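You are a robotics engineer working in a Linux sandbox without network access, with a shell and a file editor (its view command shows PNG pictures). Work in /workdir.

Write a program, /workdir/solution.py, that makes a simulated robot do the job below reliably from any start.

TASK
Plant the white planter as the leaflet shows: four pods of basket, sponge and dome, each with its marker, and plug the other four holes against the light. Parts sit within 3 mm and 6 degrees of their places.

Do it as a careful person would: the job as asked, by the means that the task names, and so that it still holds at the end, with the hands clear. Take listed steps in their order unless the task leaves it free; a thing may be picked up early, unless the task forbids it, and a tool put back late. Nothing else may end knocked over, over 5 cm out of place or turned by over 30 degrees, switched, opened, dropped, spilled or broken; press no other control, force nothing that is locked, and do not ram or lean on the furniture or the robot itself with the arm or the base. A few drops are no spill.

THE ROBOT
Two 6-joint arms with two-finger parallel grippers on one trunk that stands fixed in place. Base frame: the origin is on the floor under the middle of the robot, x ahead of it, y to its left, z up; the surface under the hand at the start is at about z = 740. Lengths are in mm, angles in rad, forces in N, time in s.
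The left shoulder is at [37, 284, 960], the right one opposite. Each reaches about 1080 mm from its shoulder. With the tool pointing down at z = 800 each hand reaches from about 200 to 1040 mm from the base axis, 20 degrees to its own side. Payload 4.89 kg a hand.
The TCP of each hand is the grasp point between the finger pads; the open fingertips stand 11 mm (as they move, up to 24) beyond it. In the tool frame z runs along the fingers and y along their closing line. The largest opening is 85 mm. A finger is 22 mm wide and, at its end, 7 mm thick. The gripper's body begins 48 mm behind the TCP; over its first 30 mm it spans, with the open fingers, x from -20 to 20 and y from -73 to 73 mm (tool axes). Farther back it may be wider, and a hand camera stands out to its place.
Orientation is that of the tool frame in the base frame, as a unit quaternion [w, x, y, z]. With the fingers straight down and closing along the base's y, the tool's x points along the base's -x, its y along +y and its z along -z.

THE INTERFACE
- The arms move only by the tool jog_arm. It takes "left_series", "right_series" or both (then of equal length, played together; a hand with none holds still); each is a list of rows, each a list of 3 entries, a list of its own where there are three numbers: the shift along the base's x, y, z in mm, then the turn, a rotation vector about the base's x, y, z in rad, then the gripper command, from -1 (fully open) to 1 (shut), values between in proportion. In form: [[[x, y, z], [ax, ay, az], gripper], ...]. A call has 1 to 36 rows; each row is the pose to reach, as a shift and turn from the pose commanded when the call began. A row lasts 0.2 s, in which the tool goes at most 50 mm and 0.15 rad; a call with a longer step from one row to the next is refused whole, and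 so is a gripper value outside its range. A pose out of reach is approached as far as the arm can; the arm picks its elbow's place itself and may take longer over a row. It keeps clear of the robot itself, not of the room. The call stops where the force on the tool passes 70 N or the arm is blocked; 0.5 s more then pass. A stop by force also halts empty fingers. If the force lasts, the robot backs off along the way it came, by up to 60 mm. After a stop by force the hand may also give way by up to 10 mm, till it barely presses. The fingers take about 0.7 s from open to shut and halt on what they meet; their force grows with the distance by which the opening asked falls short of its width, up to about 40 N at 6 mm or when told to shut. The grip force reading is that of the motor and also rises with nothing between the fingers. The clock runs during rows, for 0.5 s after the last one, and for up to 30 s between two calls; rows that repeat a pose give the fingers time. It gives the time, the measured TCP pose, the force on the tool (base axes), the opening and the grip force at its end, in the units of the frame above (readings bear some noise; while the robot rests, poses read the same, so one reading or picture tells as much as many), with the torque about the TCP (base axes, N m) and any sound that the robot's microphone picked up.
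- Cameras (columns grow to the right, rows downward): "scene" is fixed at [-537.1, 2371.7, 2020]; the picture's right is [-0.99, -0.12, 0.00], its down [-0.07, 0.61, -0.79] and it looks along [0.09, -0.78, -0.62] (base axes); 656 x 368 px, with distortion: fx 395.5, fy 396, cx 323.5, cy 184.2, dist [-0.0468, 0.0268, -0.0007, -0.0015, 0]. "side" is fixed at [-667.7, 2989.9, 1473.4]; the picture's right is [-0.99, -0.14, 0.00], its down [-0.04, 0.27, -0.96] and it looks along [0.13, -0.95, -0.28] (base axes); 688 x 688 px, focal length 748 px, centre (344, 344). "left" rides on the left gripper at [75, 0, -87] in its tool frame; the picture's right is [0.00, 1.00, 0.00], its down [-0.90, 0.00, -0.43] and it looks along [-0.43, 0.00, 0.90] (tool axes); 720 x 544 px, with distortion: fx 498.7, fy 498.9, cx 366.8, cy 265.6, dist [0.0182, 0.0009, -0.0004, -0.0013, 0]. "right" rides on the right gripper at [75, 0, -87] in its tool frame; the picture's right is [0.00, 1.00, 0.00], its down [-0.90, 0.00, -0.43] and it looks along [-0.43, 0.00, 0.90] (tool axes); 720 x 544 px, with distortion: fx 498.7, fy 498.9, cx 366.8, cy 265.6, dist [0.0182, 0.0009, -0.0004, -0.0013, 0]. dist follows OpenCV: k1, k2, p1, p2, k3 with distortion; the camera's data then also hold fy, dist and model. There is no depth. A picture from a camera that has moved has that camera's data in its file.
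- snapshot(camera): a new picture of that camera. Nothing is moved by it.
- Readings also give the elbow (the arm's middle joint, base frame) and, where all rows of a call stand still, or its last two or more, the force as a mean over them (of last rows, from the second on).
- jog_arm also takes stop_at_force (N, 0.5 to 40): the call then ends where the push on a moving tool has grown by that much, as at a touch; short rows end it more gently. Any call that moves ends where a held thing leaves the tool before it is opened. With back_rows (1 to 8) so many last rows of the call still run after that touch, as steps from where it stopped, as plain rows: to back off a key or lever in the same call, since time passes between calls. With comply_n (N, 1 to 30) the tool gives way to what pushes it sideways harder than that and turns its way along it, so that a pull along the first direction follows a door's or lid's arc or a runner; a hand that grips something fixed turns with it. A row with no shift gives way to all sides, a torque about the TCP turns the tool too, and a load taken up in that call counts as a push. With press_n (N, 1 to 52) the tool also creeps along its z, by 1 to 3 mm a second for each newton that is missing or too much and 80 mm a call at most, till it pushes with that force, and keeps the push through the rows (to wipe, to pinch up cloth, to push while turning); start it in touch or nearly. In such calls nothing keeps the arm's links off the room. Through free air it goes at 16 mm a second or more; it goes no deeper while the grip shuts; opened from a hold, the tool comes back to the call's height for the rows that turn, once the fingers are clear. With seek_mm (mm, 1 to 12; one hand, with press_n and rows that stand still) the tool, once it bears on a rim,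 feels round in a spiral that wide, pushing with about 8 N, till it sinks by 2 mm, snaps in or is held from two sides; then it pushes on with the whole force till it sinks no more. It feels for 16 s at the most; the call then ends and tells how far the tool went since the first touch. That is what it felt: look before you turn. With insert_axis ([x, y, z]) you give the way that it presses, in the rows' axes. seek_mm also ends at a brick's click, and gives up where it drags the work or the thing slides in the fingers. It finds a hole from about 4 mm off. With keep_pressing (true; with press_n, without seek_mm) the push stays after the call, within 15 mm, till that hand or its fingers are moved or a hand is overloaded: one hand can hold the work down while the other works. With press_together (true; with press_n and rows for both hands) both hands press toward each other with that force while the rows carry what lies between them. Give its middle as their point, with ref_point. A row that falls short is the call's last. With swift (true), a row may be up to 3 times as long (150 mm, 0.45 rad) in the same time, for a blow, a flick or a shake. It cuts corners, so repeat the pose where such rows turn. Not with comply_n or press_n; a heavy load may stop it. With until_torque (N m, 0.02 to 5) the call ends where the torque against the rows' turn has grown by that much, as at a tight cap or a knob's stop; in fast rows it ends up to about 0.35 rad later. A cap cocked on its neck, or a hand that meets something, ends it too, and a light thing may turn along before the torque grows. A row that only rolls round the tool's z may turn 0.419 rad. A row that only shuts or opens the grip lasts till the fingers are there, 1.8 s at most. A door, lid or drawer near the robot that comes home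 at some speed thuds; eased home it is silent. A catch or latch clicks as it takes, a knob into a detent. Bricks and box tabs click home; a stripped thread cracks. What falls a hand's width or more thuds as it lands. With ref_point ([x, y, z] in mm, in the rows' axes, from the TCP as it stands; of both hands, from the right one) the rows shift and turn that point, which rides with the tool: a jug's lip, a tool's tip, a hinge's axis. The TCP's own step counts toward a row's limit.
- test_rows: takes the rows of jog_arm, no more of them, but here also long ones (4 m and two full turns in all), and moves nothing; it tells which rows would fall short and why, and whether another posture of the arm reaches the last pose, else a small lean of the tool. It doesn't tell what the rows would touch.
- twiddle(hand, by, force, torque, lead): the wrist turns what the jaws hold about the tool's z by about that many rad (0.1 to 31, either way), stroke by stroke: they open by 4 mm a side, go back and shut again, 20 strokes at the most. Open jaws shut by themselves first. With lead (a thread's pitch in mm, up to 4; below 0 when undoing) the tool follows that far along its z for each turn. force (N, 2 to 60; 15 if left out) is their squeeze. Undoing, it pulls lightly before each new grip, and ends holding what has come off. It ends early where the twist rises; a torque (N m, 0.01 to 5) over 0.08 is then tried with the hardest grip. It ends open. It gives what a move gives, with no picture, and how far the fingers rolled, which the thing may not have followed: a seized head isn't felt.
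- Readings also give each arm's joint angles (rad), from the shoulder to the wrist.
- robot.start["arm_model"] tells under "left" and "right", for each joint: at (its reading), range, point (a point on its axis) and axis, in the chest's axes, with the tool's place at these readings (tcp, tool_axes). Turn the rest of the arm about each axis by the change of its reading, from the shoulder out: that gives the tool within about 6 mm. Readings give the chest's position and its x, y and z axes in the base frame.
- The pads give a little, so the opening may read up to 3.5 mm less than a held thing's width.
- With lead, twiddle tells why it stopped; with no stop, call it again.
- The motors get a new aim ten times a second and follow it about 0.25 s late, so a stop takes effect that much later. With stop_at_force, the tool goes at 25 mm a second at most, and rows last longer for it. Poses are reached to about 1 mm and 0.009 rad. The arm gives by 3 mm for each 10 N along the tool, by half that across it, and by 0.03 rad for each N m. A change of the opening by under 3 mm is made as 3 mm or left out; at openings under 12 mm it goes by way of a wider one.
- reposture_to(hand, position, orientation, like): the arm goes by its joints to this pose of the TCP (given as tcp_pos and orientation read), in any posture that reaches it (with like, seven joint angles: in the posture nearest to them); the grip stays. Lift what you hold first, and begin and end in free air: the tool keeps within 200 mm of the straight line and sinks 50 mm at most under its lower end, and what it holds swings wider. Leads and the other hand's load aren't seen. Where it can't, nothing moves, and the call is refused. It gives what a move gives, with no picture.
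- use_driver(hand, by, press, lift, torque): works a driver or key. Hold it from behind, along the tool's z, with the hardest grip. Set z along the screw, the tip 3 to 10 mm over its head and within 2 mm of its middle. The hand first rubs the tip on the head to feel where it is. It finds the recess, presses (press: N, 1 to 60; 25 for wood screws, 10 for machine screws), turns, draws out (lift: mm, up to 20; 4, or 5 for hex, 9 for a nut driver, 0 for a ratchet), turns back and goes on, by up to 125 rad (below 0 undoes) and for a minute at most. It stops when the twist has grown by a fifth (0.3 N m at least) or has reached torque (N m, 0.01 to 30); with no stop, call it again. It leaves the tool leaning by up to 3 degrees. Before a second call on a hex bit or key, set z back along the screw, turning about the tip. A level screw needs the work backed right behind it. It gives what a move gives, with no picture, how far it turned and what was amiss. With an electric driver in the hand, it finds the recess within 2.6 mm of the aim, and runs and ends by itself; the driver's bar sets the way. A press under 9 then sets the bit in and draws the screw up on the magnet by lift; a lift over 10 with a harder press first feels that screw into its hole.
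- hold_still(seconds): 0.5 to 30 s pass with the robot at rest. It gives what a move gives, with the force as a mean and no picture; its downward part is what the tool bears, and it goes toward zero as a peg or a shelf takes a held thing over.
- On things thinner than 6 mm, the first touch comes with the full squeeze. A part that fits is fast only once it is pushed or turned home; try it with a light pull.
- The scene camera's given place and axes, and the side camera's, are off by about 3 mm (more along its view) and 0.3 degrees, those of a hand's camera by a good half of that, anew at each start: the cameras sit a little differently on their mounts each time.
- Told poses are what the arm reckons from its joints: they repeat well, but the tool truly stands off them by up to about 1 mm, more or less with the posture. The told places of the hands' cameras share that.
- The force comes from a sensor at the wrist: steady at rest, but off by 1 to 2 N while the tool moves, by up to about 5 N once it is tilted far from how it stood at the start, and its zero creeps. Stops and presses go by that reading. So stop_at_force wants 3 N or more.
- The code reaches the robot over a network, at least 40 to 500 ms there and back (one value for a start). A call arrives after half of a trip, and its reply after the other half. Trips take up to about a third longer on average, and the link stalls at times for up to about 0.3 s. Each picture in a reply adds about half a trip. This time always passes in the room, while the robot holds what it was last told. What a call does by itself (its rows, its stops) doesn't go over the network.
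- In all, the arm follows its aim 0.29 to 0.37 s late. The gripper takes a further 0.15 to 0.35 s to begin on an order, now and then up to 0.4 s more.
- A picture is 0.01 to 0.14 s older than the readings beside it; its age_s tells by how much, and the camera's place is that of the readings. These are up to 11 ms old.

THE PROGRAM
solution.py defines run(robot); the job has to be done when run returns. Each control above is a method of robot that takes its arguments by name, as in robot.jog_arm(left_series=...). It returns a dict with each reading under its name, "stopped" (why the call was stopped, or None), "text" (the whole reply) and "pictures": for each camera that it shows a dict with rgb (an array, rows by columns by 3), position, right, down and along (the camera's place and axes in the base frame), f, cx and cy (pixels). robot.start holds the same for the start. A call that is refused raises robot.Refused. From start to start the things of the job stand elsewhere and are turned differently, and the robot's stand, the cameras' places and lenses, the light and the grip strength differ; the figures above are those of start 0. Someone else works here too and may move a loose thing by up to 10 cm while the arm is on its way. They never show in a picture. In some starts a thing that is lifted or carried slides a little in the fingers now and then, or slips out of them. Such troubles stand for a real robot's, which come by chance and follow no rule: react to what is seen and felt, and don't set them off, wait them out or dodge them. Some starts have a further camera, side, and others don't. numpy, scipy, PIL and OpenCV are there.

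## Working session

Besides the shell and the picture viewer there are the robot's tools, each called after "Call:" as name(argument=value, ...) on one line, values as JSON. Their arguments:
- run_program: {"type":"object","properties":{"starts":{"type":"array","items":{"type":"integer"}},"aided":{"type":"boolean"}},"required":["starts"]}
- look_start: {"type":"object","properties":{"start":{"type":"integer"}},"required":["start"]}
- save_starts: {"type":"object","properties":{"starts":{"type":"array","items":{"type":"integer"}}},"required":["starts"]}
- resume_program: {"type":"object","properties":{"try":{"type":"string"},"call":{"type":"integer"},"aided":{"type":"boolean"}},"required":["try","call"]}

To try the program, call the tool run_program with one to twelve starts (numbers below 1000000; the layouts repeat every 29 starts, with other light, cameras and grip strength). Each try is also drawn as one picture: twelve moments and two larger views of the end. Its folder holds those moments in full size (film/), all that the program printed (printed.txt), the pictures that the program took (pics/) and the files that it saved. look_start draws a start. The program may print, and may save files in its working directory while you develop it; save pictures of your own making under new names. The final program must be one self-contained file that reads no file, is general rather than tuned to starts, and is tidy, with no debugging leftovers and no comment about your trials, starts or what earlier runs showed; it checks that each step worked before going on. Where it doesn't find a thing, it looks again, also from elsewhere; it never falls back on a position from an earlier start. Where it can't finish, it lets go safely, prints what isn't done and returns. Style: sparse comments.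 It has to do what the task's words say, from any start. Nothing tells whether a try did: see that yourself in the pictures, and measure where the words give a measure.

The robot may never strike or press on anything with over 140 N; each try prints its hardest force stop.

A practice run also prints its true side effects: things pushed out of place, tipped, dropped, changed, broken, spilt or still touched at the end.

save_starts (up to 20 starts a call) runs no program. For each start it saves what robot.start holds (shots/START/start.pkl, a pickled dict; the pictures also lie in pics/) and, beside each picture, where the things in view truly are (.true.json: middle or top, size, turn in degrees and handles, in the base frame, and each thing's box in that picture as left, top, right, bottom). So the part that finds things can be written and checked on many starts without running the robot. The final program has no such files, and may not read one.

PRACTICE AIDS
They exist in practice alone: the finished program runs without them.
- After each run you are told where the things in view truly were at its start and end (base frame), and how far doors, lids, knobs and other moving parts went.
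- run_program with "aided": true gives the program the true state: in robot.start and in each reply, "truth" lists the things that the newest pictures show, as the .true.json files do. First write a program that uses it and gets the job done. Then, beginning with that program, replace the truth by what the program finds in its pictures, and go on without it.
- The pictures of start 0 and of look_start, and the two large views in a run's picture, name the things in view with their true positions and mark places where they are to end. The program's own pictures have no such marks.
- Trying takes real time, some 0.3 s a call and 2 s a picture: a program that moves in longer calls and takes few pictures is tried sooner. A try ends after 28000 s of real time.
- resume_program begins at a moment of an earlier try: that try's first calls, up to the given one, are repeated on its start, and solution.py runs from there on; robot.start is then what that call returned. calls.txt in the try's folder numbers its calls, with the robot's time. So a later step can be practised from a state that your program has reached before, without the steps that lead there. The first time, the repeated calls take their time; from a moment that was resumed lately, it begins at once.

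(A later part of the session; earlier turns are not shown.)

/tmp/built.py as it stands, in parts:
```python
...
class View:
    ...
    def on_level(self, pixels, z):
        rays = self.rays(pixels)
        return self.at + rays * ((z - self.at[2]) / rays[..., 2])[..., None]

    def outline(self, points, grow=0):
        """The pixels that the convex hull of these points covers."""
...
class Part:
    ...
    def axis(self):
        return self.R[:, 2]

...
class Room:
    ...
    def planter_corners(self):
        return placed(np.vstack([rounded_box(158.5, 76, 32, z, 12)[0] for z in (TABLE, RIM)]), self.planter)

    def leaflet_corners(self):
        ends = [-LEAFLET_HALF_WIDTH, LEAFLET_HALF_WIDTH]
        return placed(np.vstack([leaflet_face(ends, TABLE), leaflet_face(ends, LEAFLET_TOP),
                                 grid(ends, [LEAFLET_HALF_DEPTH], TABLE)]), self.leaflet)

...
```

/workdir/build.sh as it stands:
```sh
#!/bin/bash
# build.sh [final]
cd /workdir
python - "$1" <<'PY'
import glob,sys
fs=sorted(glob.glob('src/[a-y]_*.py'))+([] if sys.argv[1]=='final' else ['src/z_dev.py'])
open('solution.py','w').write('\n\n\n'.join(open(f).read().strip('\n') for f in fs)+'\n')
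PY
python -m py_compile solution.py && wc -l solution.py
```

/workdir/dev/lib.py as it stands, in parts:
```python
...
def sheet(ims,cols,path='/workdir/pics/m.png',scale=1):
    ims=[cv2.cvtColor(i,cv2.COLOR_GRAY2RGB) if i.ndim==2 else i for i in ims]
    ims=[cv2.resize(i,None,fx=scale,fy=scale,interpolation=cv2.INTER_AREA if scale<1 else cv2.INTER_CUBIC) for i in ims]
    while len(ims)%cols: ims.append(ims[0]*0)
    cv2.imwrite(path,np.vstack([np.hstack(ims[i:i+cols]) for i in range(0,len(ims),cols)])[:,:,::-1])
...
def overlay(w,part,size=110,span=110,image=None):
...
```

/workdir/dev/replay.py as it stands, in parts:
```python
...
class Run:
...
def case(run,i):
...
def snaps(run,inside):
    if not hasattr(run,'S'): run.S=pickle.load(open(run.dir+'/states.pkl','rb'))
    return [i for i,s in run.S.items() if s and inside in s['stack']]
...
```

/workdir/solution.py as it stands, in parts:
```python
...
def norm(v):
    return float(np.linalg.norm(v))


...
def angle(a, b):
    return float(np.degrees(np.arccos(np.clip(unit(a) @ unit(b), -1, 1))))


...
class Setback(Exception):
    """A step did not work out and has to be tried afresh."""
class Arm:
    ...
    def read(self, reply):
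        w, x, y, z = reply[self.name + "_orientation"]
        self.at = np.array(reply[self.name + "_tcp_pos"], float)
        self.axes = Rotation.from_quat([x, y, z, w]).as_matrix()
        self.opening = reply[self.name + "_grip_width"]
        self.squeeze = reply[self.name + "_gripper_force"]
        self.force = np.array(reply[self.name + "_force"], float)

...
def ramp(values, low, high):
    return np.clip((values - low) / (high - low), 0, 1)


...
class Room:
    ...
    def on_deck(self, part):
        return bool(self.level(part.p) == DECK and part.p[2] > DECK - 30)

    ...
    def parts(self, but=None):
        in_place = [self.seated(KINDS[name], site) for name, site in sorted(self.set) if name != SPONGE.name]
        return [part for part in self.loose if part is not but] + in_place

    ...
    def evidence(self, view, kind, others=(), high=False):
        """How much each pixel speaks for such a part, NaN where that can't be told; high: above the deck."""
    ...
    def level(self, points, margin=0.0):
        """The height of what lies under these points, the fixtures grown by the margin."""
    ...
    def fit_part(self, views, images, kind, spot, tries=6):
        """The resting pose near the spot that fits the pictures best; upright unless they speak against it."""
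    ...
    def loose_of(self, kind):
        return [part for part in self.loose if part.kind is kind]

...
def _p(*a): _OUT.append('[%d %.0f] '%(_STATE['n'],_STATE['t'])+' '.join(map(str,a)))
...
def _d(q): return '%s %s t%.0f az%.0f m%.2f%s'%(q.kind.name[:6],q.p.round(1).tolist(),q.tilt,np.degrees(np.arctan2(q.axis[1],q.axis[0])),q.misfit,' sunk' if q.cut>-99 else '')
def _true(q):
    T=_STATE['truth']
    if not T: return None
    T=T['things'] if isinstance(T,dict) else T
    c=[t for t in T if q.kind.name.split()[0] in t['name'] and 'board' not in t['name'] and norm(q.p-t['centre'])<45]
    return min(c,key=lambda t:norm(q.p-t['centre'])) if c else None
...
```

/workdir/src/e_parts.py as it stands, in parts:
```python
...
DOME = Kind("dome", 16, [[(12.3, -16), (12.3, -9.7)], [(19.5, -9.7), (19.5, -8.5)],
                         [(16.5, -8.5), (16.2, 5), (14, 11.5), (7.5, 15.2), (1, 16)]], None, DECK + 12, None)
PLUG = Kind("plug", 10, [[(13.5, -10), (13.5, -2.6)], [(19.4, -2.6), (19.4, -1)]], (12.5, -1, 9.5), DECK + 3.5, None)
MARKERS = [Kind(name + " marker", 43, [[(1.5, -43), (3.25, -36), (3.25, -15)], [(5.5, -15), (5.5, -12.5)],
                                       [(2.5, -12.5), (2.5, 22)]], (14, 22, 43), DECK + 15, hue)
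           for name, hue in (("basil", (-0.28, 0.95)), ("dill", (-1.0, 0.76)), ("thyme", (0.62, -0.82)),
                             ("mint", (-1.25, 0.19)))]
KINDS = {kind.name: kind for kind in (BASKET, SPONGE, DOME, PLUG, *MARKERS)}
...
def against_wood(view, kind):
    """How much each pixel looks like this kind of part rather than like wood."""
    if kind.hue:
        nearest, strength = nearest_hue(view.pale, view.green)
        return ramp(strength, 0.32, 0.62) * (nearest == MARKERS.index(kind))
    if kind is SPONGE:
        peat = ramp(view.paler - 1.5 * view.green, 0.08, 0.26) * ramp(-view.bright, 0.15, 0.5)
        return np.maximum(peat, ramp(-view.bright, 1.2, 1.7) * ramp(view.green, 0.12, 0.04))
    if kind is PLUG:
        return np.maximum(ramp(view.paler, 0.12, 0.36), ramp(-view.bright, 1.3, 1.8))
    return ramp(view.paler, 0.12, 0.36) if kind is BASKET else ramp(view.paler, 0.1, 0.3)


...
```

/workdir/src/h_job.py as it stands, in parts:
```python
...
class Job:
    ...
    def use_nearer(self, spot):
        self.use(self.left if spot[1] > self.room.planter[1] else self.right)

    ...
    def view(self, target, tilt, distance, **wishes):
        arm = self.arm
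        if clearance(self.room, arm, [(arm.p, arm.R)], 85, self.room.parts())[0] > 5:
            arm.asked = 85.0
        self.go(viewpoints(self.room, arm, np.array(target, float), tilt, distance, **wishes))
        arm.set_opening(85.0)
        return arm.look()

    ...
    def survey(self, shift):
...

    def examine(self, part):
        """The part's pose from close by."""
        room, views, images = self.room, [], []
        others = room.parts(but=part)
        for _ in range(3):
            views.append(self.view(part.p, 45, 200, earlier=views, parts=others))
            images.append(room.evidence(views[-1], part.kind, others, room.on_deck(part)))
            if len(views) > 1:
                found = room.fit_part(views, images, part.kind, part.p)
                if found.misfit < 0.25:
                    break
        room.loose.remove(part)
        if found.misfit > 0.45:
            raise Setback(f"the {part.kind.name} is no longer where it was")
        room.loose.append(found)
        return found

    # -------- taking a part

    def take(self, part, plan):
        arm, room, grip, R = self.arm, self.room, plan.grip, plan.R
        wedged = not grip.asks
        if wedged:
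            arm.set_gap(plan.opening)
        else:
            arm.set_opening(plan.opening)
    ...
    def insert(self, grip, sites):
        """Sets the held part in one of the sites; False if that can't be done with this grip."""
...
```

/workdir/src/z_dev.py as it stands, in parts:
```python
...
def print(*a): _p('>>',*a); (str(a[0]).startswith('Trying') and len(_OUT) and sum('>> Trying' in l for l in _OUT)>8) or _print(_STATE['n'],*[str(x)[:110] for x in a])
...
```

```bash
cd /workdir && python - <<'EOF'
import re
def sub(f,a,b,n=1):
    s=open(f).read(); assert s.count(a)>=1,(f,a); open(f,'w').write(s.replace(a,b) if n==0 else s.replace(a,b,n))
open('dev/ed.py','w').write('''def sub(f,a,b):
    f='/workdir/src/'+f; s=open(f).read(); assert s.count(a)==1,(f,a,s.count(a)); open(f,'w').write(s.replace(a,b))
def between(f,a,b,new):
    "replaces from the start of a up to the start of b"
    f='/workdir/src/'+f; s=open(f).read(); assert s.count(a)==1,(f,a,s.count(a)); i=s.index(a); j=s.index(b,i+1) if b else len(s); open(f,'w').write(s[:i]+new+s[j:])
''')
import sys; sys.path.insert(0,'dev'); from ed import *
sub('e_parts.py','''        return ramp(strength, 0.32, 0.62) * (nearest == MARKERS.index(kind))
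''','''        unlike_shade = ramp(view.bright - view.paler / 2, -0.85, -0.5) if kind.hue[0] < -0.5 else 1
        return ramp(strength, 0.32, 0.62) * (nearest == MARKERS.index(kind)) * unlike_shade
''')
between('h_job.py','    def examine(self, part):','    # -------- taking a part','''    def examine(self, part):
        """The part's pose from close by; one that isn't upright is looked at till two fits agree."""
        room, views, images = self.room, [], []
        others, found = room.parts(but=part), part
        for tilt in (45, 45, 8, 50):
            views.append(self.view(part.p, tilt, 200, earlier=views, parts=others))
            images.append(room.evidence(views[-1], part.kind, others, room.on_deck(part)))
            if len(views) > 1:
                before, found = found, room.fit_part(views, images, part.kind, part.p)
                agreed = norm(found.p - before.p) < 4 and angle(found.axis, before.axis) < 12
                if agreed and found.misfit < 0.25 and (found.tilt < 1 or len(views) > 2):
                    break
        room.loose.remove(part)
        if found.misfit > 0.45:
            raise Setback(f"the {part.kind.name} is no longer where it was")
        room.loose.append(found)
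        return found

''')
EOF
cat dev/x.sh; cat tab.py | head -30; cat > dev/e_exam.py <<'EOF'
def _exp(robot):
    j=Job(robot); j.survey(0); r=j.room
    odd=[]
    T=robot.start['truth']; T=T['things'] if isinstance(T,dict) else T
    for q in sorted(r.loose,key=lambda q:q.p[1]):
        t=_true(q)
        if q.tilt>1 or (t and t['tilt']>1) or (q.kind in(DOME,PLUG) and r.level(q.p,22)!=r.level(q.p,-22)):
            odd.append(q)
    _p('counts',[len(r.loose_of(k)) for k in KINDS.values()])
    for q in odd:
        if q.kind in(DOME,PLUG):
            j.use_nearer(q.p); others=r.parts(but=q); V=[]
            _p('odd',_d(q))
            try:
                for tilt in(45,45,8,50): V.append(_examine(j,q,tilt,V,others))
            except Setback as e: _p(e)
def _examine(j,q,tilt,V,others): return j.view(q.p,tilt,200,earlier=V,parts=others)
_run=_exp
EOF
dev/x.sh dev/e_exam.py; tail -30 solution.py | head -14
```

```text
#!/bin/bash
# x.sh exp.py : solution.py = src a..y + experiment
cd /workdir; cat src/[a-y]_*.py > solution.py; echo >> solution.py; cat $1 >> solution.py; python -m py_compile solution.py
import json,glob,pickle
for s in range(29):
    d=pickle.load(open(f'shots/{s}/start.pkl','rb'))
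    print('==',s,list(d['pictures']),d['left_tcp_pos'],d['right_tcp_pos'])
    seen={}
    for f in glob.glob(f'shots/{s}/pics/*.true.json'):
        for t in json.load(open(f))['things']:
            seen[(t['name'],tuple(t['centre']))]=t
    by={}
    for (n,c),t in sorted(seen.items()):
        by.setdefault(n,[]).append(t)
    for n,l in by.items():
        print('  ',n[:14].ljust(14),[int(v) for v in l[0]['size']],' '.join('(%d,%d,%d y%d t%d)'%(*t['centre'],t['yaw'],t['tilt']) for t in l))
            self.park_blindly()
        for kind in KINDS.values():
            for site in self.sites(kind):
                if (kind.name, site) not in self.room.set:
                    print(f"Not done: the {kind.name} at hole {site + 1}")
                elif (kind.name, site) in self.unconfirmed:
                    print(f"Set but not confirmed: the {kind.name} at hole {site + 1}")


def run(robot):
    Job(robot).plant()

def _exp(robot):
    j=Job(robot); j.survey(0); r=j.room
```

```bash
cd /workdir && cat > dev/x.sh <<'EOF'
#!/bin/bash
# x.sh exp.py : solution.py = src (with dev hooks) + experiment
cd /workdir; ./build.sh >/dev/null; echo >> solution.py; cat $1 >> solution.py; python -m py_compile solution.py
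EOF
dev/x.sh dev/e_exam.py
```

```text
(no output)
```

Call:
run_program(starts=[120,124,103,105,106,107,111,114], aided=true)

```text
start 120: the program ran to its end; ended at 154 s after 56 calls; force stops 0; side effects: none; picture: runs/027_start120/film.png
truly, at the start (base frame, mm): white planter middle [592.0, 8.0, 787.0], turned 9.0 degrees; pod basket middle [468.0, 247.0, 773.0], turned 24.0 degrees; sown peat sponge middle [519.0, 360.0, 768.0], turned -4.0 degrees; pod dome middle [437.0, -223.0, 756.0], turned 63.0 degrees; hole plug middle [501.0, -317.0, 759.0], turned -90.0 degrees; basil marker middle [501.0, -384.0, 794.0], turned -90.0 degrees; pod basket middle [573.0, 251.0, 773.0], turned -90.0 degrees; sown peat sponge middle [573.0, 326.0, 768.0], turned -90.0 degrees; pod dome middle [551.0, -188.0, 760.0], turned 110.0 degrees; hole plug middle [564.0, -284.0, 759.0], turned -88.0 degrees; dill marker middle [573.0, -384.0, 794.0], turned -90.0 degrees; pod basket middle [645.0, 251.0, 773.0], turned -90.0 degrees; sown peat sponge middle [645.0, 326.0, 768.0], turned -90.0 degrees; pod dome middle [604.0, -189.0, 759.0], turned 172.0 degrees; hole plug middle [641.0, -285.0, 759.0], turned -117.0 degrees; thyme marker middle [645.0, -384.0, 794.0], turned -90.0 degrees
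truly, at the end (base frame, mm): white planter middle [592.0, 8.0, 787.0], turned 9.0 degrees; pod basket middle [468.0, 247.0, 773.0], turned 24.0 degrees; sown peat sponge middle [519.0, 360.0, 768.0], turned -4.0 degrees; pod dome middle [437.0, -223.0, 756.0], turned 63.0 degrees; pod basket middle [573.0, 251.0, 773.0], turned -90.0 degrees; sown peat sponge middle [573.0, 326.0, 768.0], turned -90.0 degrees; pod dome middle [551.0, -188.0, 760.0], turned 110.0 degrees; hole plug middle [564.0, -284.0, 759.0], turned -88.0 degrees; pod basket middle [645.0, 251.0, 773.0], turned -90.0 degrees; sown peat sponge middle [645.0, 326.0, 768.0], turned -90.0 degrees; pod dome middle [604.0, -189.0, 759.0], turned 172.0 degrees; hole plug middle [641.0, -285.0, 759.0], turned -117.0 degrees; pod basket middle [730.0, 172.0, 764.0], turned -138.0 degrees; sown peat sponge middle [717.0, 326.0, 768.0], turned -90.0 degrees; pod dome middle [717.0, -244.0, 765.0], turned -90.0 degrees; hole plug middle [717.0, -317.0, 759.0], turned -15.0 degrees

start 124: the program ran to its end; ended at 110 s after 48 calls; force stops 0; side effects: none; picture: runs/027_start124/film.png
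truly, at the start (base frame, mm): white planter middle [520.0, 2.0, 787.0], turned -90.0 degrees; pod basket middle [367.0, 230.0, 773.0], turned -47.0 degrees; sown peat sponge middle [437.0, 382.0, 750.0], turned 23.0 degrees; hole plug middle [377.0, -303.0, 759.0], turned 33.0 degrees; pod basket middle [473.0, 251.0, 773.0], turned -90.0 degrees; sown peat sponge middle [473.0, 326.0, 768.0], turned -90.0 degrees; pod dome middle [472.0, -263.0, 765.0], turned -87.0 degrees; hole plug middle [476.0, -336.0, 759.0], turned -62.0 degrees; dill marker middle [480.0, -403.0, 794.0], turned -87.0 degrees; pod basket middle [586.0, 188.0, 755.0], turned 171.0 degrees; sown peat sponge middle [545.0, 326.0, 768.0], turned -90.0 degrees; pod dome middle [553.0, -181.0, 757.0], turned -161.0 degrees; hole plug middle [548.0, -332.0, 759.0], turned -37.0 degrees; thyme marker middle [552.0, -399.0, 794.0], turned -87.0 degrees; pod basket middle [642.0, 131.0, 764.0], turned 42.0 degrees; sown peat sponge middle [617.0, 326.0, 768.0], turned -90.0 degrees
truly, at the end (base frame, mm): white planter middle [520.0, 2.0, 787.0], turned -90.0 degrees; pod basket middle [367.0, 230.0, 773.0], turned -47.0 degrees; sown peat sponge middle [437.0, 382.0, 750.0], turned 23.0 degrees; pod dome middle [372.0, -165.0, 756.0], turned 140.0 degrees; hole plug middle [377.0, -303.0, 759.0], turned 33.0 degrees; basil marker middle [408.0, -407.0, 794.0], turned -87.0 degrees; pod basket middle [473.0, 251.0, 773.0], turned -90.0 degrees; sown peat sponge middle [473.0, 326.0, 768.0], turned -90.0 degrees; pod dome middle [472.0, -263.0, 765.0], turned -87.0 degrees; hole plug middle [476.0, -336.0, 759.0], turned -62.0 degrees; pod basket middle [586.0, 188.0, 755.0], turned 171.0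 degrees; sown peat sponge middle [545.0, 326.0, 768.0], turned -90.0 degrees; pod basket middle [642.0, 131.0, 764.0], turned 42.0 degrees; sown peat sponge middle [617.0, 326.0, 768.0], turned -90.0 degrees; dome board middle [512.0, -326.0, 759.0], turned -87.0 degrees; basket board middle [509.0, 286.0, 752.0], turned -90.0 degrees

start 103: the program ran to its end; ended at 149 s after 66 calls; force stops 0; side effects: none; picture: runs/027_start103/film.png
truly, at the start (base frame, mm): white planter middle [649.0, -50.0, 787.0], turned -95.0 degrees; pod basket middle [518.0, 189.0, 773.0], turned 35.0 degrees; sown peat sponge middle [483.0, 285.0, 750.0], turned 94.0 degrees; pod dome middle [511.0, -238.0, 757.0], turned -64.0 degrees; hole plug middle [494.0, -370.0, 751.0], turned 106.0 degrees; basil marker middle [551.0, -434.0, 794.0], turned -90.0 degrees; pod basket middle [623.0, 201.0, 773.0], turned -90.0 degrees; sown peat sponge middle [651.0, 333.0, 750.0], turned 162.0 degrees; pod dome middle [623.0, -294.0, 765.0], turned -90.0 degrees; hole plug middle [604.0, -368.0, 759.0], turned 115.0 degrees; dill marker middle [623.0, -434.0, 794.0], turned -90.0 degrees; pod basket middle [700.0, 168.0, 773.0], turned 139.0 degrees; sown peat sponge middle [691.0, 331.0, 750.0], turned 0.0 degrees; pod dome middle [682.0, -263.0, 765.0], turned 11.0 degrees; hole plug middle [695.0, -367.0, 759.0], turned -40.0 degrees; thyme marker middle [695.0, -434.0, 794.0], turned -90.0 degrees
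truly, at the end (base frame, mm): white planter middle [649.0, -50.0, 787.0], turned -95.0 degrees; pod basket middle [518.0, 189.0, 773.0], turned 35.0 degrees; sown peat sponge middle [483.0, 285.0, 750.0], turned 94.0 degrees; pod dome middle [511.0, -238.0, 757.0], turned -64.0 degrees; hole plug middle [494.0, -370.0, 751.0], turned 106.0 degrees; basil marker middle [551.0, -434.0, 794.0], turned -90.0 degrees; pod basket middle [623.0, 201.0, 773.0], turned -90.0 degrees; sown peat sponge middle [651.0, 333.0, 750.0], turned 162.0 degrees; pod dome middle [623.0, -294.0, 765.0], turned -90.0 degrees; hole plug middle [604.0, -368.0, 759.0], turned 115.0 degrees; dill marker middle [623.0, -434.0, 794.0], turned -90.0 degrees; pod basket middle [700.0, 168.0, 773.0], turned 139.0 degrees; sown peat sponge middle [691.0, 331.0, 750.0], turned 0.0 degrees; hole plug middle [695.0, -367.0, 759.0], turned -40.0 degrees; thyme marker middle [695.0, -434.0, 794.0], turned -90.0 degrees; pod basket middle [788.0, 134.0, 755.0], turned -9.0 degrees

start 105: the program ran to its end; ended at 157 s after 66 calls; force stops 0; side effects: none; picture: runs/027_start105/film.png
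truly, at the start (base frame, mm): white planter middle [605.0, 5.0, 787.0], turned -87.0 degrees; pod basket middle [501.0, 251.0, 773.0], turned -90.0 degrees; sown peat sponge middle [460.0, 332.0, 768.0], turned 166.0 degrees; pod dome middle [467.0, -176.0, 756.0], turned -19.0 degrees; hole plug middle [448.0, -334.0, 755.0], turned 50.0 degrees; basil marker middle [501.0, -384.0, 794.0], turned -90.0 degrees; pod basket middle [563.0, 192.0, 764.0], turned -87.0 degrees; sown peat sponge middle [584.0, 358.0, 768.0], turned 55.0 degrees; pod dome middle [563.0, -205.0, 765.0], turned 128.0 degrees; hole plug middle [573.0, -317.0, 759.0], turned -65.0 degrees; dill marker middle [573.0, -384.0, 794.0], turned -90.0 degrees; pod basket middle [645.0, 251.0, 773.0], turned -90.0 degrees; sown peat sponge middle [655.0, 386.0, 750.0], turned 174.0 degrees; pod dome middle [640.0, -189.0, 759.0], turned 101.0 degrees; hole plug middle [645.0, -317.0, 759.0], turned -40.0 degrees; thyme marker middle [645.0, -384.0, 794.0], turned -90.0 degrees
truly, at the end (base frame, mm): white planter middle [605.0, 5.0, 787.0], turned -87.0 degrees; pod basket middle [501.0, 251.0, 773.0], turned -90.0 degrees; sown peat sponge middle [460.0, 332.0, 768.0], turned 166.0 degrees; pod dome middle [467.0, -176.0, 756.0], turned -19.0 degrees; hole plug middle [448.0, -334.0, 755.0], turned 50.0 degrees; basil marker middle [501.0, -384.0, 794.0], turned -90.0 degrees; pod basket middle [563.0, 192.0, 764.0], turned -87.0 degrees; sown peat sponge middle [584.0, 358.0, 768.0], turned 55.0 degrees; pod dome middle [563.0, -205.0, 765.0], turned 128.0 degrees; hole plug middle [573.0, -317.0, 759.0], turned -65.0 degrees; dill marker middle [573.0, -384.0, 794.0], turned -90.0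 degrees; pod basket middle [645.0, 251.0, 773.0], turned -90.0 degrees; sown peat sponge middle [655.0, 386.0, 750.0], turned 174.0 degrees; pod dome middle [640.0, -189.0, 759.0], turned 101.0 degrees; hole plug middle [645.0, -317.0, 759.0], turned -40.0 degrees; thyme marker middle [645.0, -384.0, 794.0], turned -90.0 degrees

start 106: the program ran to its end; ended at 120 s after 54 calls; force stops 0; side effects: none; picture: runs/027_start106/film.png
truly, at the start (base frame, mm): white planter middle [513.0, -7.0, 787.0], turned -14.0 degrees; pod basket middle [401.0, 251.0, 773.0], turned -90.0 degrees; sown peat sponge middle [399.0, 355.0, 768.0], turned -86.0 degrees; pod basket middle [473.0, 251.0, 773.0], turned -90.0 degrees; sown peat sponge middle [510.0, 381.0, 750.0], turned 175.0 degrees; pod dome middle [473.0, -244.0, 765.0], turned -90.0 degrees; hole plug middle [473.0, -317.0, 759.0], turned -65.0 degrees; dill marker middle [473.0, -384.0, 794.0], turned -90.0 degrees; pod basket middle [524.0, 184.0, 755.0], turned 20.0 degrees; sown peat sponge middle [566.0, 355.0, 768.0], turned 166.0 degrees; pod dome middle [563.0, -190.0, 757.0], turned -77.0 degrees; hole plug middle [545.0, -317.0, 759.0], turned -40.0 degrees; thyme marker middle [545.0, -384.0, 794.0], turned -90.0 degrees; pod basket middle [639.0, 186.0, 755.0], turned 161.0 degrees; sown peat sponge middle [617.0, 326.0, 768.0], turned -90.0 degrees; pod dome middle [617.0, -244.0, 765.0], turned -90.0 degrees
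truly, at the end (base frame, mm): white planter middle [513.0, -7.0, 787.0], turned -14.0 degrees; pod basket middle [401.0, 251.0, 773.0], turned -90.0 degrees; sown peat sponge middle [399.0, 355.0, 768.0], turned -86.0 degrees; pod dome middle [410.0, -117.0, 757.0], turned -9.0 degrees; pod basket middle [473.0, 251.0, 773.0], turned -90.0 degrees; sown peat sponge middle [510.0, 381.0, 750.0], turned 175.0 degrees; pod dome middle [473.0, -244.0, 765.0], turned -90.0 degrees; hole plug middle [473.0, -317.0, 759.0], turned -65.0 degrees; pod basket middle [524.0, 184.0, 755.0], turned 20.0 degrees; sown peat sponge middle [566.0, 355.0, 768.0], turned 166.0 degrees; pod dome middle [563.0, -190.0, 757.0], turned -77.0 degrees; hole plug middle [545.0, -317.0, 759.0], turned -40.0 degrees; pod basket middle [639.0, 186.0, 755.0], turned 161.0 degrees; sown peat sponge middle [617.0, 326.0, 768.0], turned -90.0 degrees; dome board middle [509.0, -309.0, 759.0], turned -90.0 degrees; basket board middle [509.0, 286.0, 752.0], turned -90.0 degrees

start 107: the program ran to its end; ended at 105 s after 47 calls; force stops 0; side effects: none; picture: runs/027_start107/film.png
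truly, at the start (base frame, mm): white planter middle [501.0, -23.0, 787.0], turned -31.0 degrees; pod basket middle [335.0, 196.0, 755.0], turned 128.0 degrees; sown peat sponge middle [371.0, 272.0, 768.0], turned -13.0 degrees; pod dome middle [391.0, -314.0, 765.0], turned -86.0 degrees; pod basket middle [473.0, 201.0, 773.0], turned -90.0 degrees; sown peat sponge middle [473.0, 276.0, 768.0], turned -90.0 degrees; pod dome middle [452.0, -281.0, 765.0], turned -153.0 degrees; pod basket middle [545.0, 201.0, 773.0], turned -90.0 degrees; sown peat sponge middle [545.0, 276.0, 768.0], turned -90.0 degrees; pod dome middle [530.0, -274.0, 765.0], turned -77.0 degrees; hole plug middle [535.0, -365.0, 759.0], turned -39.0 degrees; thyme marker middle [537.0, -432.0, 794.0], turned -89.0 degrees; pod basket middle [617.0, 201.0, 773.0], turned -90.0 degrees; sown peat sponge middle [617.0, 276.0, 768.0], turned -90.0 degrees; pod dome middle [595.0, -237.0, 760.0], turned -74.0 degrees; hole plug middle [607.0, -363.0, 759.0], turned -14.0 degrees
truly, at the end (base frame, mm): white planter middle [501.0, -23.0, 787.0], turned -31.0 degrees; pod basket middle [335.0, 196.0, 755.0], turned 128.0 degrees; sown peat sponge middle [371.0, 272.0, 768.0], turned -13.0 degrees; pod dome middle [391.0, -314.0, 765.0], turned -86.0 degrees; pod basket middle [473.0, 201.0, 773.0], turned -90.0 degrees; sown peat sponge middle [473.0, 276.0, 768.0], turned -90.0 degrees; pod dome middle [452.0, -281.0, 765.0], turned -153.0 degrees; pod basket middle [545.0, 201.0, 773.0], turned -90.0 degrees; sown peat sponge middle [545.0, 276.0, 768.0], turned -90.0 degrees; pod dome middle [530.0, -274.0, 765.0], turned -77.0 degrees; hole plug middle [535.0, -365.0, 759.0], turned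 -39.0 degrees; pod basket middle [617.0, 201.0, 773.0], turned -90.0 degrees; sown peat sponge middle [617.0, 276.0, 768.0], turned -90.0 degrees; pod dome middle [595.0, -237.0, 760.0], turned -74.0 degrees; dome board middle [499.0, -358.0, 759.0], turned -89.0 degrees; planting leaflet middle [840.0, -73.0, 873.0], turned -105.0 degrees

start 111: the program ran to its end; ended at 159 s after 66 calls; force stops 0; side effects: none; picture: runs/027_start111/film.png
truly, at the start (base frame, mm): white planter middle [697.0, 4.0, 787.0], turned -90.0 degrees; pod basket middle [570.0, 275.0, 773.0], turned 108.0 degrees; sown peat sponge middle [621.0, 360.0, 768.0], turned -48.0 degrees; pod dome middle [561.0, -220.0, 765.0], turned -17.0 degrees; hole plug middle [547.0, -323.0, 755.0], turned -7.0 degrees; basil marker middle [598.0, -385.0, 794.0], turned -91.0 degrees; pod basket middle [673.0, 251.0, 773.0], turned -90.0 degrees; sown peat sponge middle [673.0, 326.0, 768.0], turned -90.0 degrees; pod dome middle [668.0, -191.0, 759.0], turned 77.0 degrees; hole plug middle [658.0, -282.0, 759.0], turned -179.0 degrees; dill marker middle [670.0, -386.0, 794.0], turned -91.0 degrees; pod basket middle [762.0, 217.0, 773.0], turned 61.0 degrees; sown peat sponge middle [727.0, 297.0, 768.0], turned -122.0 degrees; pod dome middle [745.0, -248.0, 765.0], turned -91.0 degrees; hole plug middle [743.0, -321.0, 759.0], turned -41.0 degrees; thyme marker middle [742.0, -388.0, 794.0], turned -91.0 degrees
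truly, at the end (base frame, mm): white planter middle [697.0, 4.0, 787.0], turned -90.0 degrees; pod basket middle [570.0, 275.0, 773.0], turned 108.0 degrees; sown peat sponge middle [621.0, 360.0, 768.0], turned -48.0 degrees; pod dome middle [561.0, -220.0, 765.0], turned -17.0 degrees; hole plug middle [547.0, -323.0, 755.0], turned -7.0 degrees; basil marker middle [598.0, -385.0, 794.0], turned -91.0 degrees; pod basket middle [673.0, 251.0, 773.0], turned -90.0 degrees; sown peat sponge middle [673.0, 326.0, 768.0], turned -90.0 degrees; pod dome middle [668.0, -191.0, 759.0], turned 77.0 degrees; hole plug middle [658.0, -282.0, 759.0], turned -179.0 degrees; dill marker middle [670.0, -386.0, 794.0], turned -91.0 degrees; pod basket middle [762.0, 217.0, 773.0], turned 61.0 degrees; sown peat sponge middle [727.0, 297.0, 768.0], turned -122.0 degrees; pod dome middle [745.0, -248.0, 765.0], turned -91.0 degrees; hole plug middle [743.0, -321.0, 759.0], turned -41.0 degrees; thyme marker middle [742.0, -388.0, 794.0], turned -91.0 degrees

start 114: the program ran to its end; ended at 126 s after 56 calls; force stops 0; side effects: none; picture: runs/027_start114/film.png
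truly, at the start (base frame, mm): white planter middle [650.0, -71.0, 787.0], turned -30.0 degrees; pod basket middle [471.0, 110.0, 752.0], turned 90.0 degrees; sown peat sponge middle [551.0, 226.0, 768.0], turned -90.0 degrees; pod dome middle [527.0, -259.0, 756.0], turned -37.0 degrees; hole plug middle [500.0, -382.0, 755.0], turned 73.0 degrees; basil marker middle [551.0, -484.0, 794.0], turned -90.0 degrees; pod basket middle [623.0, 151.0, 773.0], turned -90.0 degrees; sown peat sponge middle [589.0, 282.0, 750.0], turned -3.0 degrees; pod dome middle [622.0, -290.0, 760.0], turned 166.0 degrees; hole plug middle [623.0, -417.0, 759.0], turned -65.0 degrees; dill marker middle [623.0, -484.0, 794.0], turned -90.0 degrees; pod basket middle [695.0, 151.0, 773.0], turned -90.0 degrees; sown peat sponge middle [703.0, 295.0, 750.0], turned -17.0 degrees; pod dome middle [679.0, -339.0, 765.0], turned 92.0 degrees; hole plug middle [710.0, -428.0, 759.0], turned 91.0 degrees; thyme marker middle [695.0, -484.0, 794.0], turned -90.0 degrees
truly, at the end (base frame, mm): white planter middle [650.0, -71.0, 787.0], turned -30.0 degrees; pod basket middle [471.0, 110.0, 752.0], turned 90.0 degrees; sown peat sponge middle [551.0, 226.0, 768.0], turned -90.0 degrees; pod dome middle [527.0, -259.0, 756.0], turned -37.0 degrees; hole plug middle [500.0, -382.0, 755.0], turned 73.0 degrees; basil marker middle [551.0, -484.0, 794.0], turned -90.0 degrees; pod basket middle [623.0, 151.0, 773.0], turned -90.0 degrees; sown peat sponge middle [589.0, 282.0, 750.0], turned -3.0 degrees; pod dome middle [622.0, -290.0, 760.0], turned 166.0 degrees; hole plug middle [623.0, -417.0, 759.0], turned -65.0 degrees; dill marker middle [623.0, -484.0, 794.0], turned -90.0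 degrees; pod basket middle [695.0, 151.0, 773.0], turned -90.0 degrees; sown peat sponge middle [703.0, 295.0, 750.0], turned -17.0 degrees; pod dome middle [679.0, -339.0, 765.0], turned 92.0 degrees; hole plug middle [710.0, -428.0, 759.0], turned 91.0 degrees; pod basket middle [781.0, 118.0, 773.0], turned 169.0 degrees
```

```bash
cd /workdir/dev && grep -h -e counts -e Error -e "no free" ../runs/027*/dev.txt; cat > cases.py <<'EOF'
from replay import *
def exam_cases():
    for d in sorted(glob.glob('/workdir/runs/027*')):
        run=Run(d.split('/')[-1]); ex=snaps(run,'_examine')
        for k in range(0,len(ex)-3,4):
            g=ex[k:k+4]; V=[]
            for i in g: j,arm,v=case(run,i); V.append(v)
            tgt=V[2].on_level(V[2].middle-[0,61],757)
            part=min(j.room.loose,key=lambda q:norm(q.p-tgt))
            yield run,g,j.room,part,V
    for name,want in(('026_start104',[302,320,338,358,377,393,409,433]),('026_start119',[278,295,328,426])):
        run=Run(name); ex=snaps(run,'examine')
        for w in want:
            g=[i for i in ex if w-4<i<=w]; V=[]
            for i in g: j,arm,v=case(run,i); V.append(v)
            tgt=V[0].on_level(V[0].middle-[0,61],757)
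            yield run,g,j.room,min(j.room.loose,key=lambda q:norm(q.p-tgt)),V
def any_true(run,g,q):
    for i in list(g)+list(range(g[0],-1,-1)):
        T=run.L[i][2].get('truth') or []; T=T['things'] if isinstance(T,dict) else T
        c=[t for t in T if q.kind.name.split()[0] in t['name'] and 'board' not in t['name'] and norm(q.p-t['centre'])<25]
        if c: return c[0]
EOF
cat > t22.py <<'EOF'
from cases import *
ims=[]
for run,g,room,part,V in exam_cases():
    I=[room.evidence(v,part.kind,room.parts(but=part),room.on_deck(part)) for v in V]
    t=any_true(run,g,part); o=[]; t0=time.time()
    for n in range(2,len(V)+1):
        f=room.fit_part(V[:n],I[:n],part.kind,part.p)
        o.append('t%3.0f az%4.0f m%.2f d%.1f'%(f.tilt,np.degrees(np.arctan2(f.axis[1],f.axis[0])),f.misfit,norm(f.p-t['centre']) if t else -1))
    print(run.dir[-3:],g[-1],part.kind.name,'far t%3.0f'%part.tilt,'true',t and t['tilt'],'|',' | '.join(o),'%.0fs'%(time.time()-t0))
    if f.tilt>1 or (t and t['tilt']>1):
        for v in V[:2]: v.rgb=v.rgb*1.4; ims.append(overlay(v,f,140,64))
sheet(ims,10)
EOF
python t22.py
```

```text
[37 78] counts [4, 4, 4, 4, 1, 1, 1, 1]
[37 82] counts [4, 4, 4, 4, 1, 1, 1, 1]
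[37 78] counts [4, 4, 4, 4, 1, 1, 1, 1]
[37 79] counts [4, 4, 4, 4, 1, 1, 1, 1]
[37 82] counts [4, 4, 4, 4, 1, 1, 1, 1]
[37 74] counts [4, 4, 4, 4, 1, 1, 1, 1]
[37 94] counts [4, 4, 4, 4, 1, 1, 1, 1]
[37 76] counts [4, 4, 3, 4, 1, 1, 1, 1]
103 46 plug far t  0 true 5 | t  0 az   0 m0.10 d0.9 | t  0 az   0 m0.10 d0.8 | t  0 az   0 m0.11 d0.8 0s
103 56 dome far t  0 true 0 | t  0 az   0 m0.20 d0.5 | t  0 az   0 m0.16 d0.4 | t  0 az   0 m0.16 d0.4 1s
103 66 dome far t  0 true 7 | t  0 az   0 m0.08 d1.1 | t  0 az   0 m0.08 d1.3 | t  0 az   0 m0.09 d1.2 1s
105 47 plug far t149 true 25 | t 24 az-173 m0.13 d1.4 | t 25 az-173 m0.13 d1.0 | t 26 az-170 m0.14 d1.5 0s
105 56 dome far t  0 true 0 | t  0 az   0 m0.18 d0.4 | t  0 az   0 m0.14 d0.3 | t  0 az   0 m0.12 d0.5 1s
105 66 dome far t 21 true 27 | t 23 az  93 m0.06 d1.4 | t 26 az  91 m0.07 d1.4 | t 25 az  86 m0.08 d1.2 1s
106 46 dome far t  0 true 7 | t  0 az   0 m0.14 d1.3 | t  0 az   0 m0.13 d1.4 | t  0 az   0 m0.11 d1.4 1s
106 54 dome far t100 true 102 | t 98 az-100 m0.08 d1.8 | t 98 az -99 m0.08 d1.7 | t 99 az -99 m0.09 d1.5 1s
107 47 dome far t 28 true 38 | t 38 az  90 m0.04 d0.8 | t171 az 145 m0.10 d4.0 | t120 az -49 m0.13 d4.1 1s
111 46 plug far t 31 true 26 | t107 az  -6 m0.10 d8.8 | t 26 az-177 m0.10 d1.9 | t152 az  -0 m0.10 d4.2 1s
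111 56 dome far t  0 true 0 | t  0 az   0 m0.05 d1.0 | t  0 az   0 m0.06 d1.2 | t  0 az   0 m0.06 d1.2 1s
111 66 dome far t140 true 29 | t119 az -16 m0.12 d3.1 | t130 az -21 m0.13 d4.3 | t124 az -21 m0.13 d4.0 1s
114 47 plug far t143 true 31 | t150 az   5 m0.07 d4.2 | t 33 az-178 m0.09 d1.0 | t147 az   4 m0.09 d4.2 1s
114 56 dome far t 33 true 37 | t 40 az  85 m0.07 d0.4 | t 37 az  88 m0.07 d0.9 | t 37 az  88 m0.07 d0.9 1s
120 47 dome far t148 true 36 | t115 az -68 m0.12 d3.1 | t114 az -78 m0.14 d4.0 | t168 az  68 m0.14 d3.9 1s
120 56 dome far t 25 true 26 | t 26 az  89 m0.05 d0.8 | t 25 az  92 m0.05 d1.0 | t 26 az  91 m0.07 d1.0 1s
124 48 plug far t  0 true 0 | t150 az  79 m0.10 d4.4 | t  0 az   0 m0.15 d0.3 | t  0 az   0 m0.18 d0.3 1s
104 302 dome far t173 true 180 | t178 az -34 m0.12 d0.4 0s
104 320 dome far t 90 true 110 | t100 az -98 m0.18 d4.7 0s
104 338 dome far t100 true 110 | t 51 az  62 m0.13 d2.7 0s
104 358 dome far t 51 true 110 | t 42 az  20 m0.18 d3.1 0s
104 377 dome far t 42 true 104 | t 97 az 117 m0.10 d1.3 0s
104 393 dome far t 97 true 104 | t 97 az 118 m0.11 d1.2 0s
104 409 dome far t  1 true 0 | t  0 az   0 m0.11 d0.3 0s
104 433 plug far t  0 true 0 | t167 az 123 m0.08 d8.1 0s
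119 278 dome far t 89 true 110 | t112 az -96 m0.07 d0.4 0s
119 295 dome far t 20 true 0 | t  0 az   0 m0.12 d1.0 0s
119 328 plug far t  0 true 5 | t 84 az-172 m0.06 d17.4 0s
119 426 plug far t  0 true 5 | t  0 az   0 m0.18 d1.5 0s
```

View /workdir/pics/m.png

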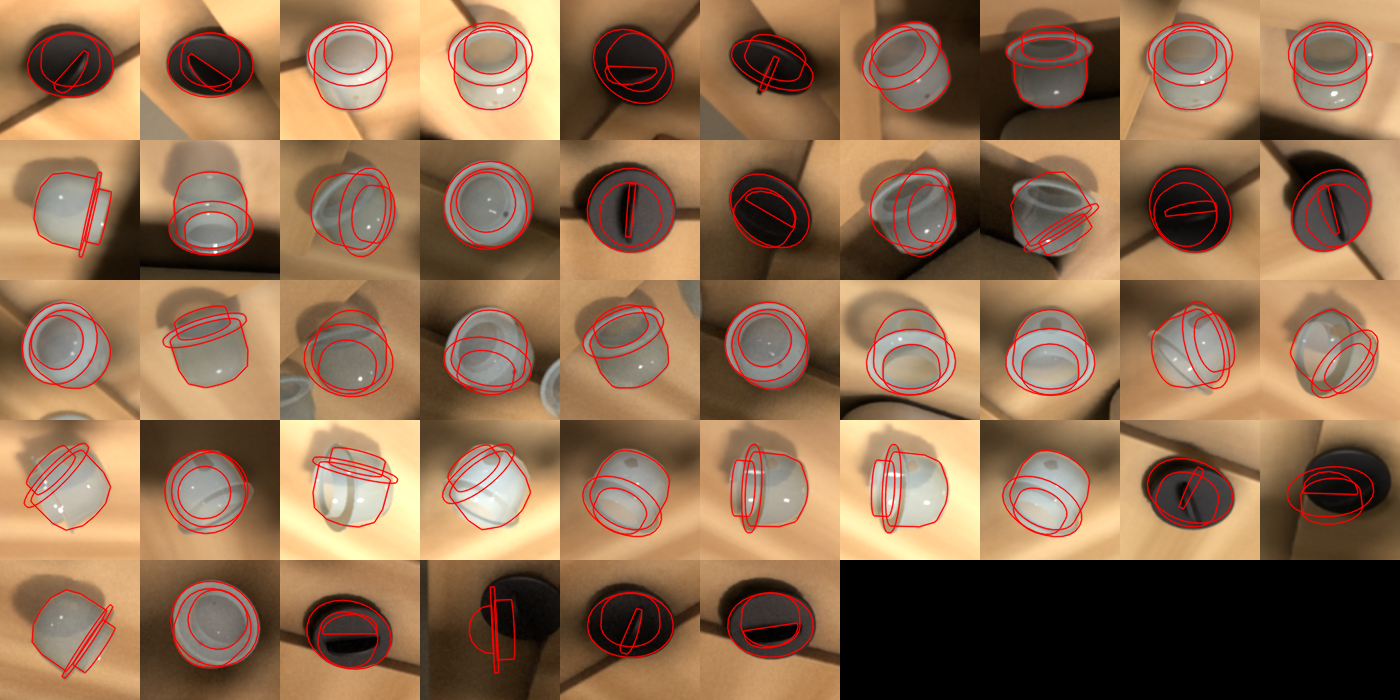

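```bash
cd /workdir/dev && cat > t23.py <<'EOF'
from replay import *
ims=[]
for name,i in(('026_start119',328),('026_start104',433),('026_start119',451)):
    run=Run(name); j,arm,v=case(run,i); r=j.room
    im=(v.rgb*1.2).clip(0,255).astype(np.uint8)
    for m,c in((v.outline(r.planter_corners()),0),(v.outline(r.leaflet_corners()),1),(~v.outline(r.table),2)):
        im[m,c]=255
    ims.append(im); print(r.table.min(0),r.table.max(0))
sheet(ims,3,scale=.5)
EOF
python t23.py
```

```text
[ 498. -602.  740.] [1238.  606.  740.]
[ 494. -598.  740.] [1238.  610.  740.]
[ 498. -602.  740.] [1238.  606.  740.]
```

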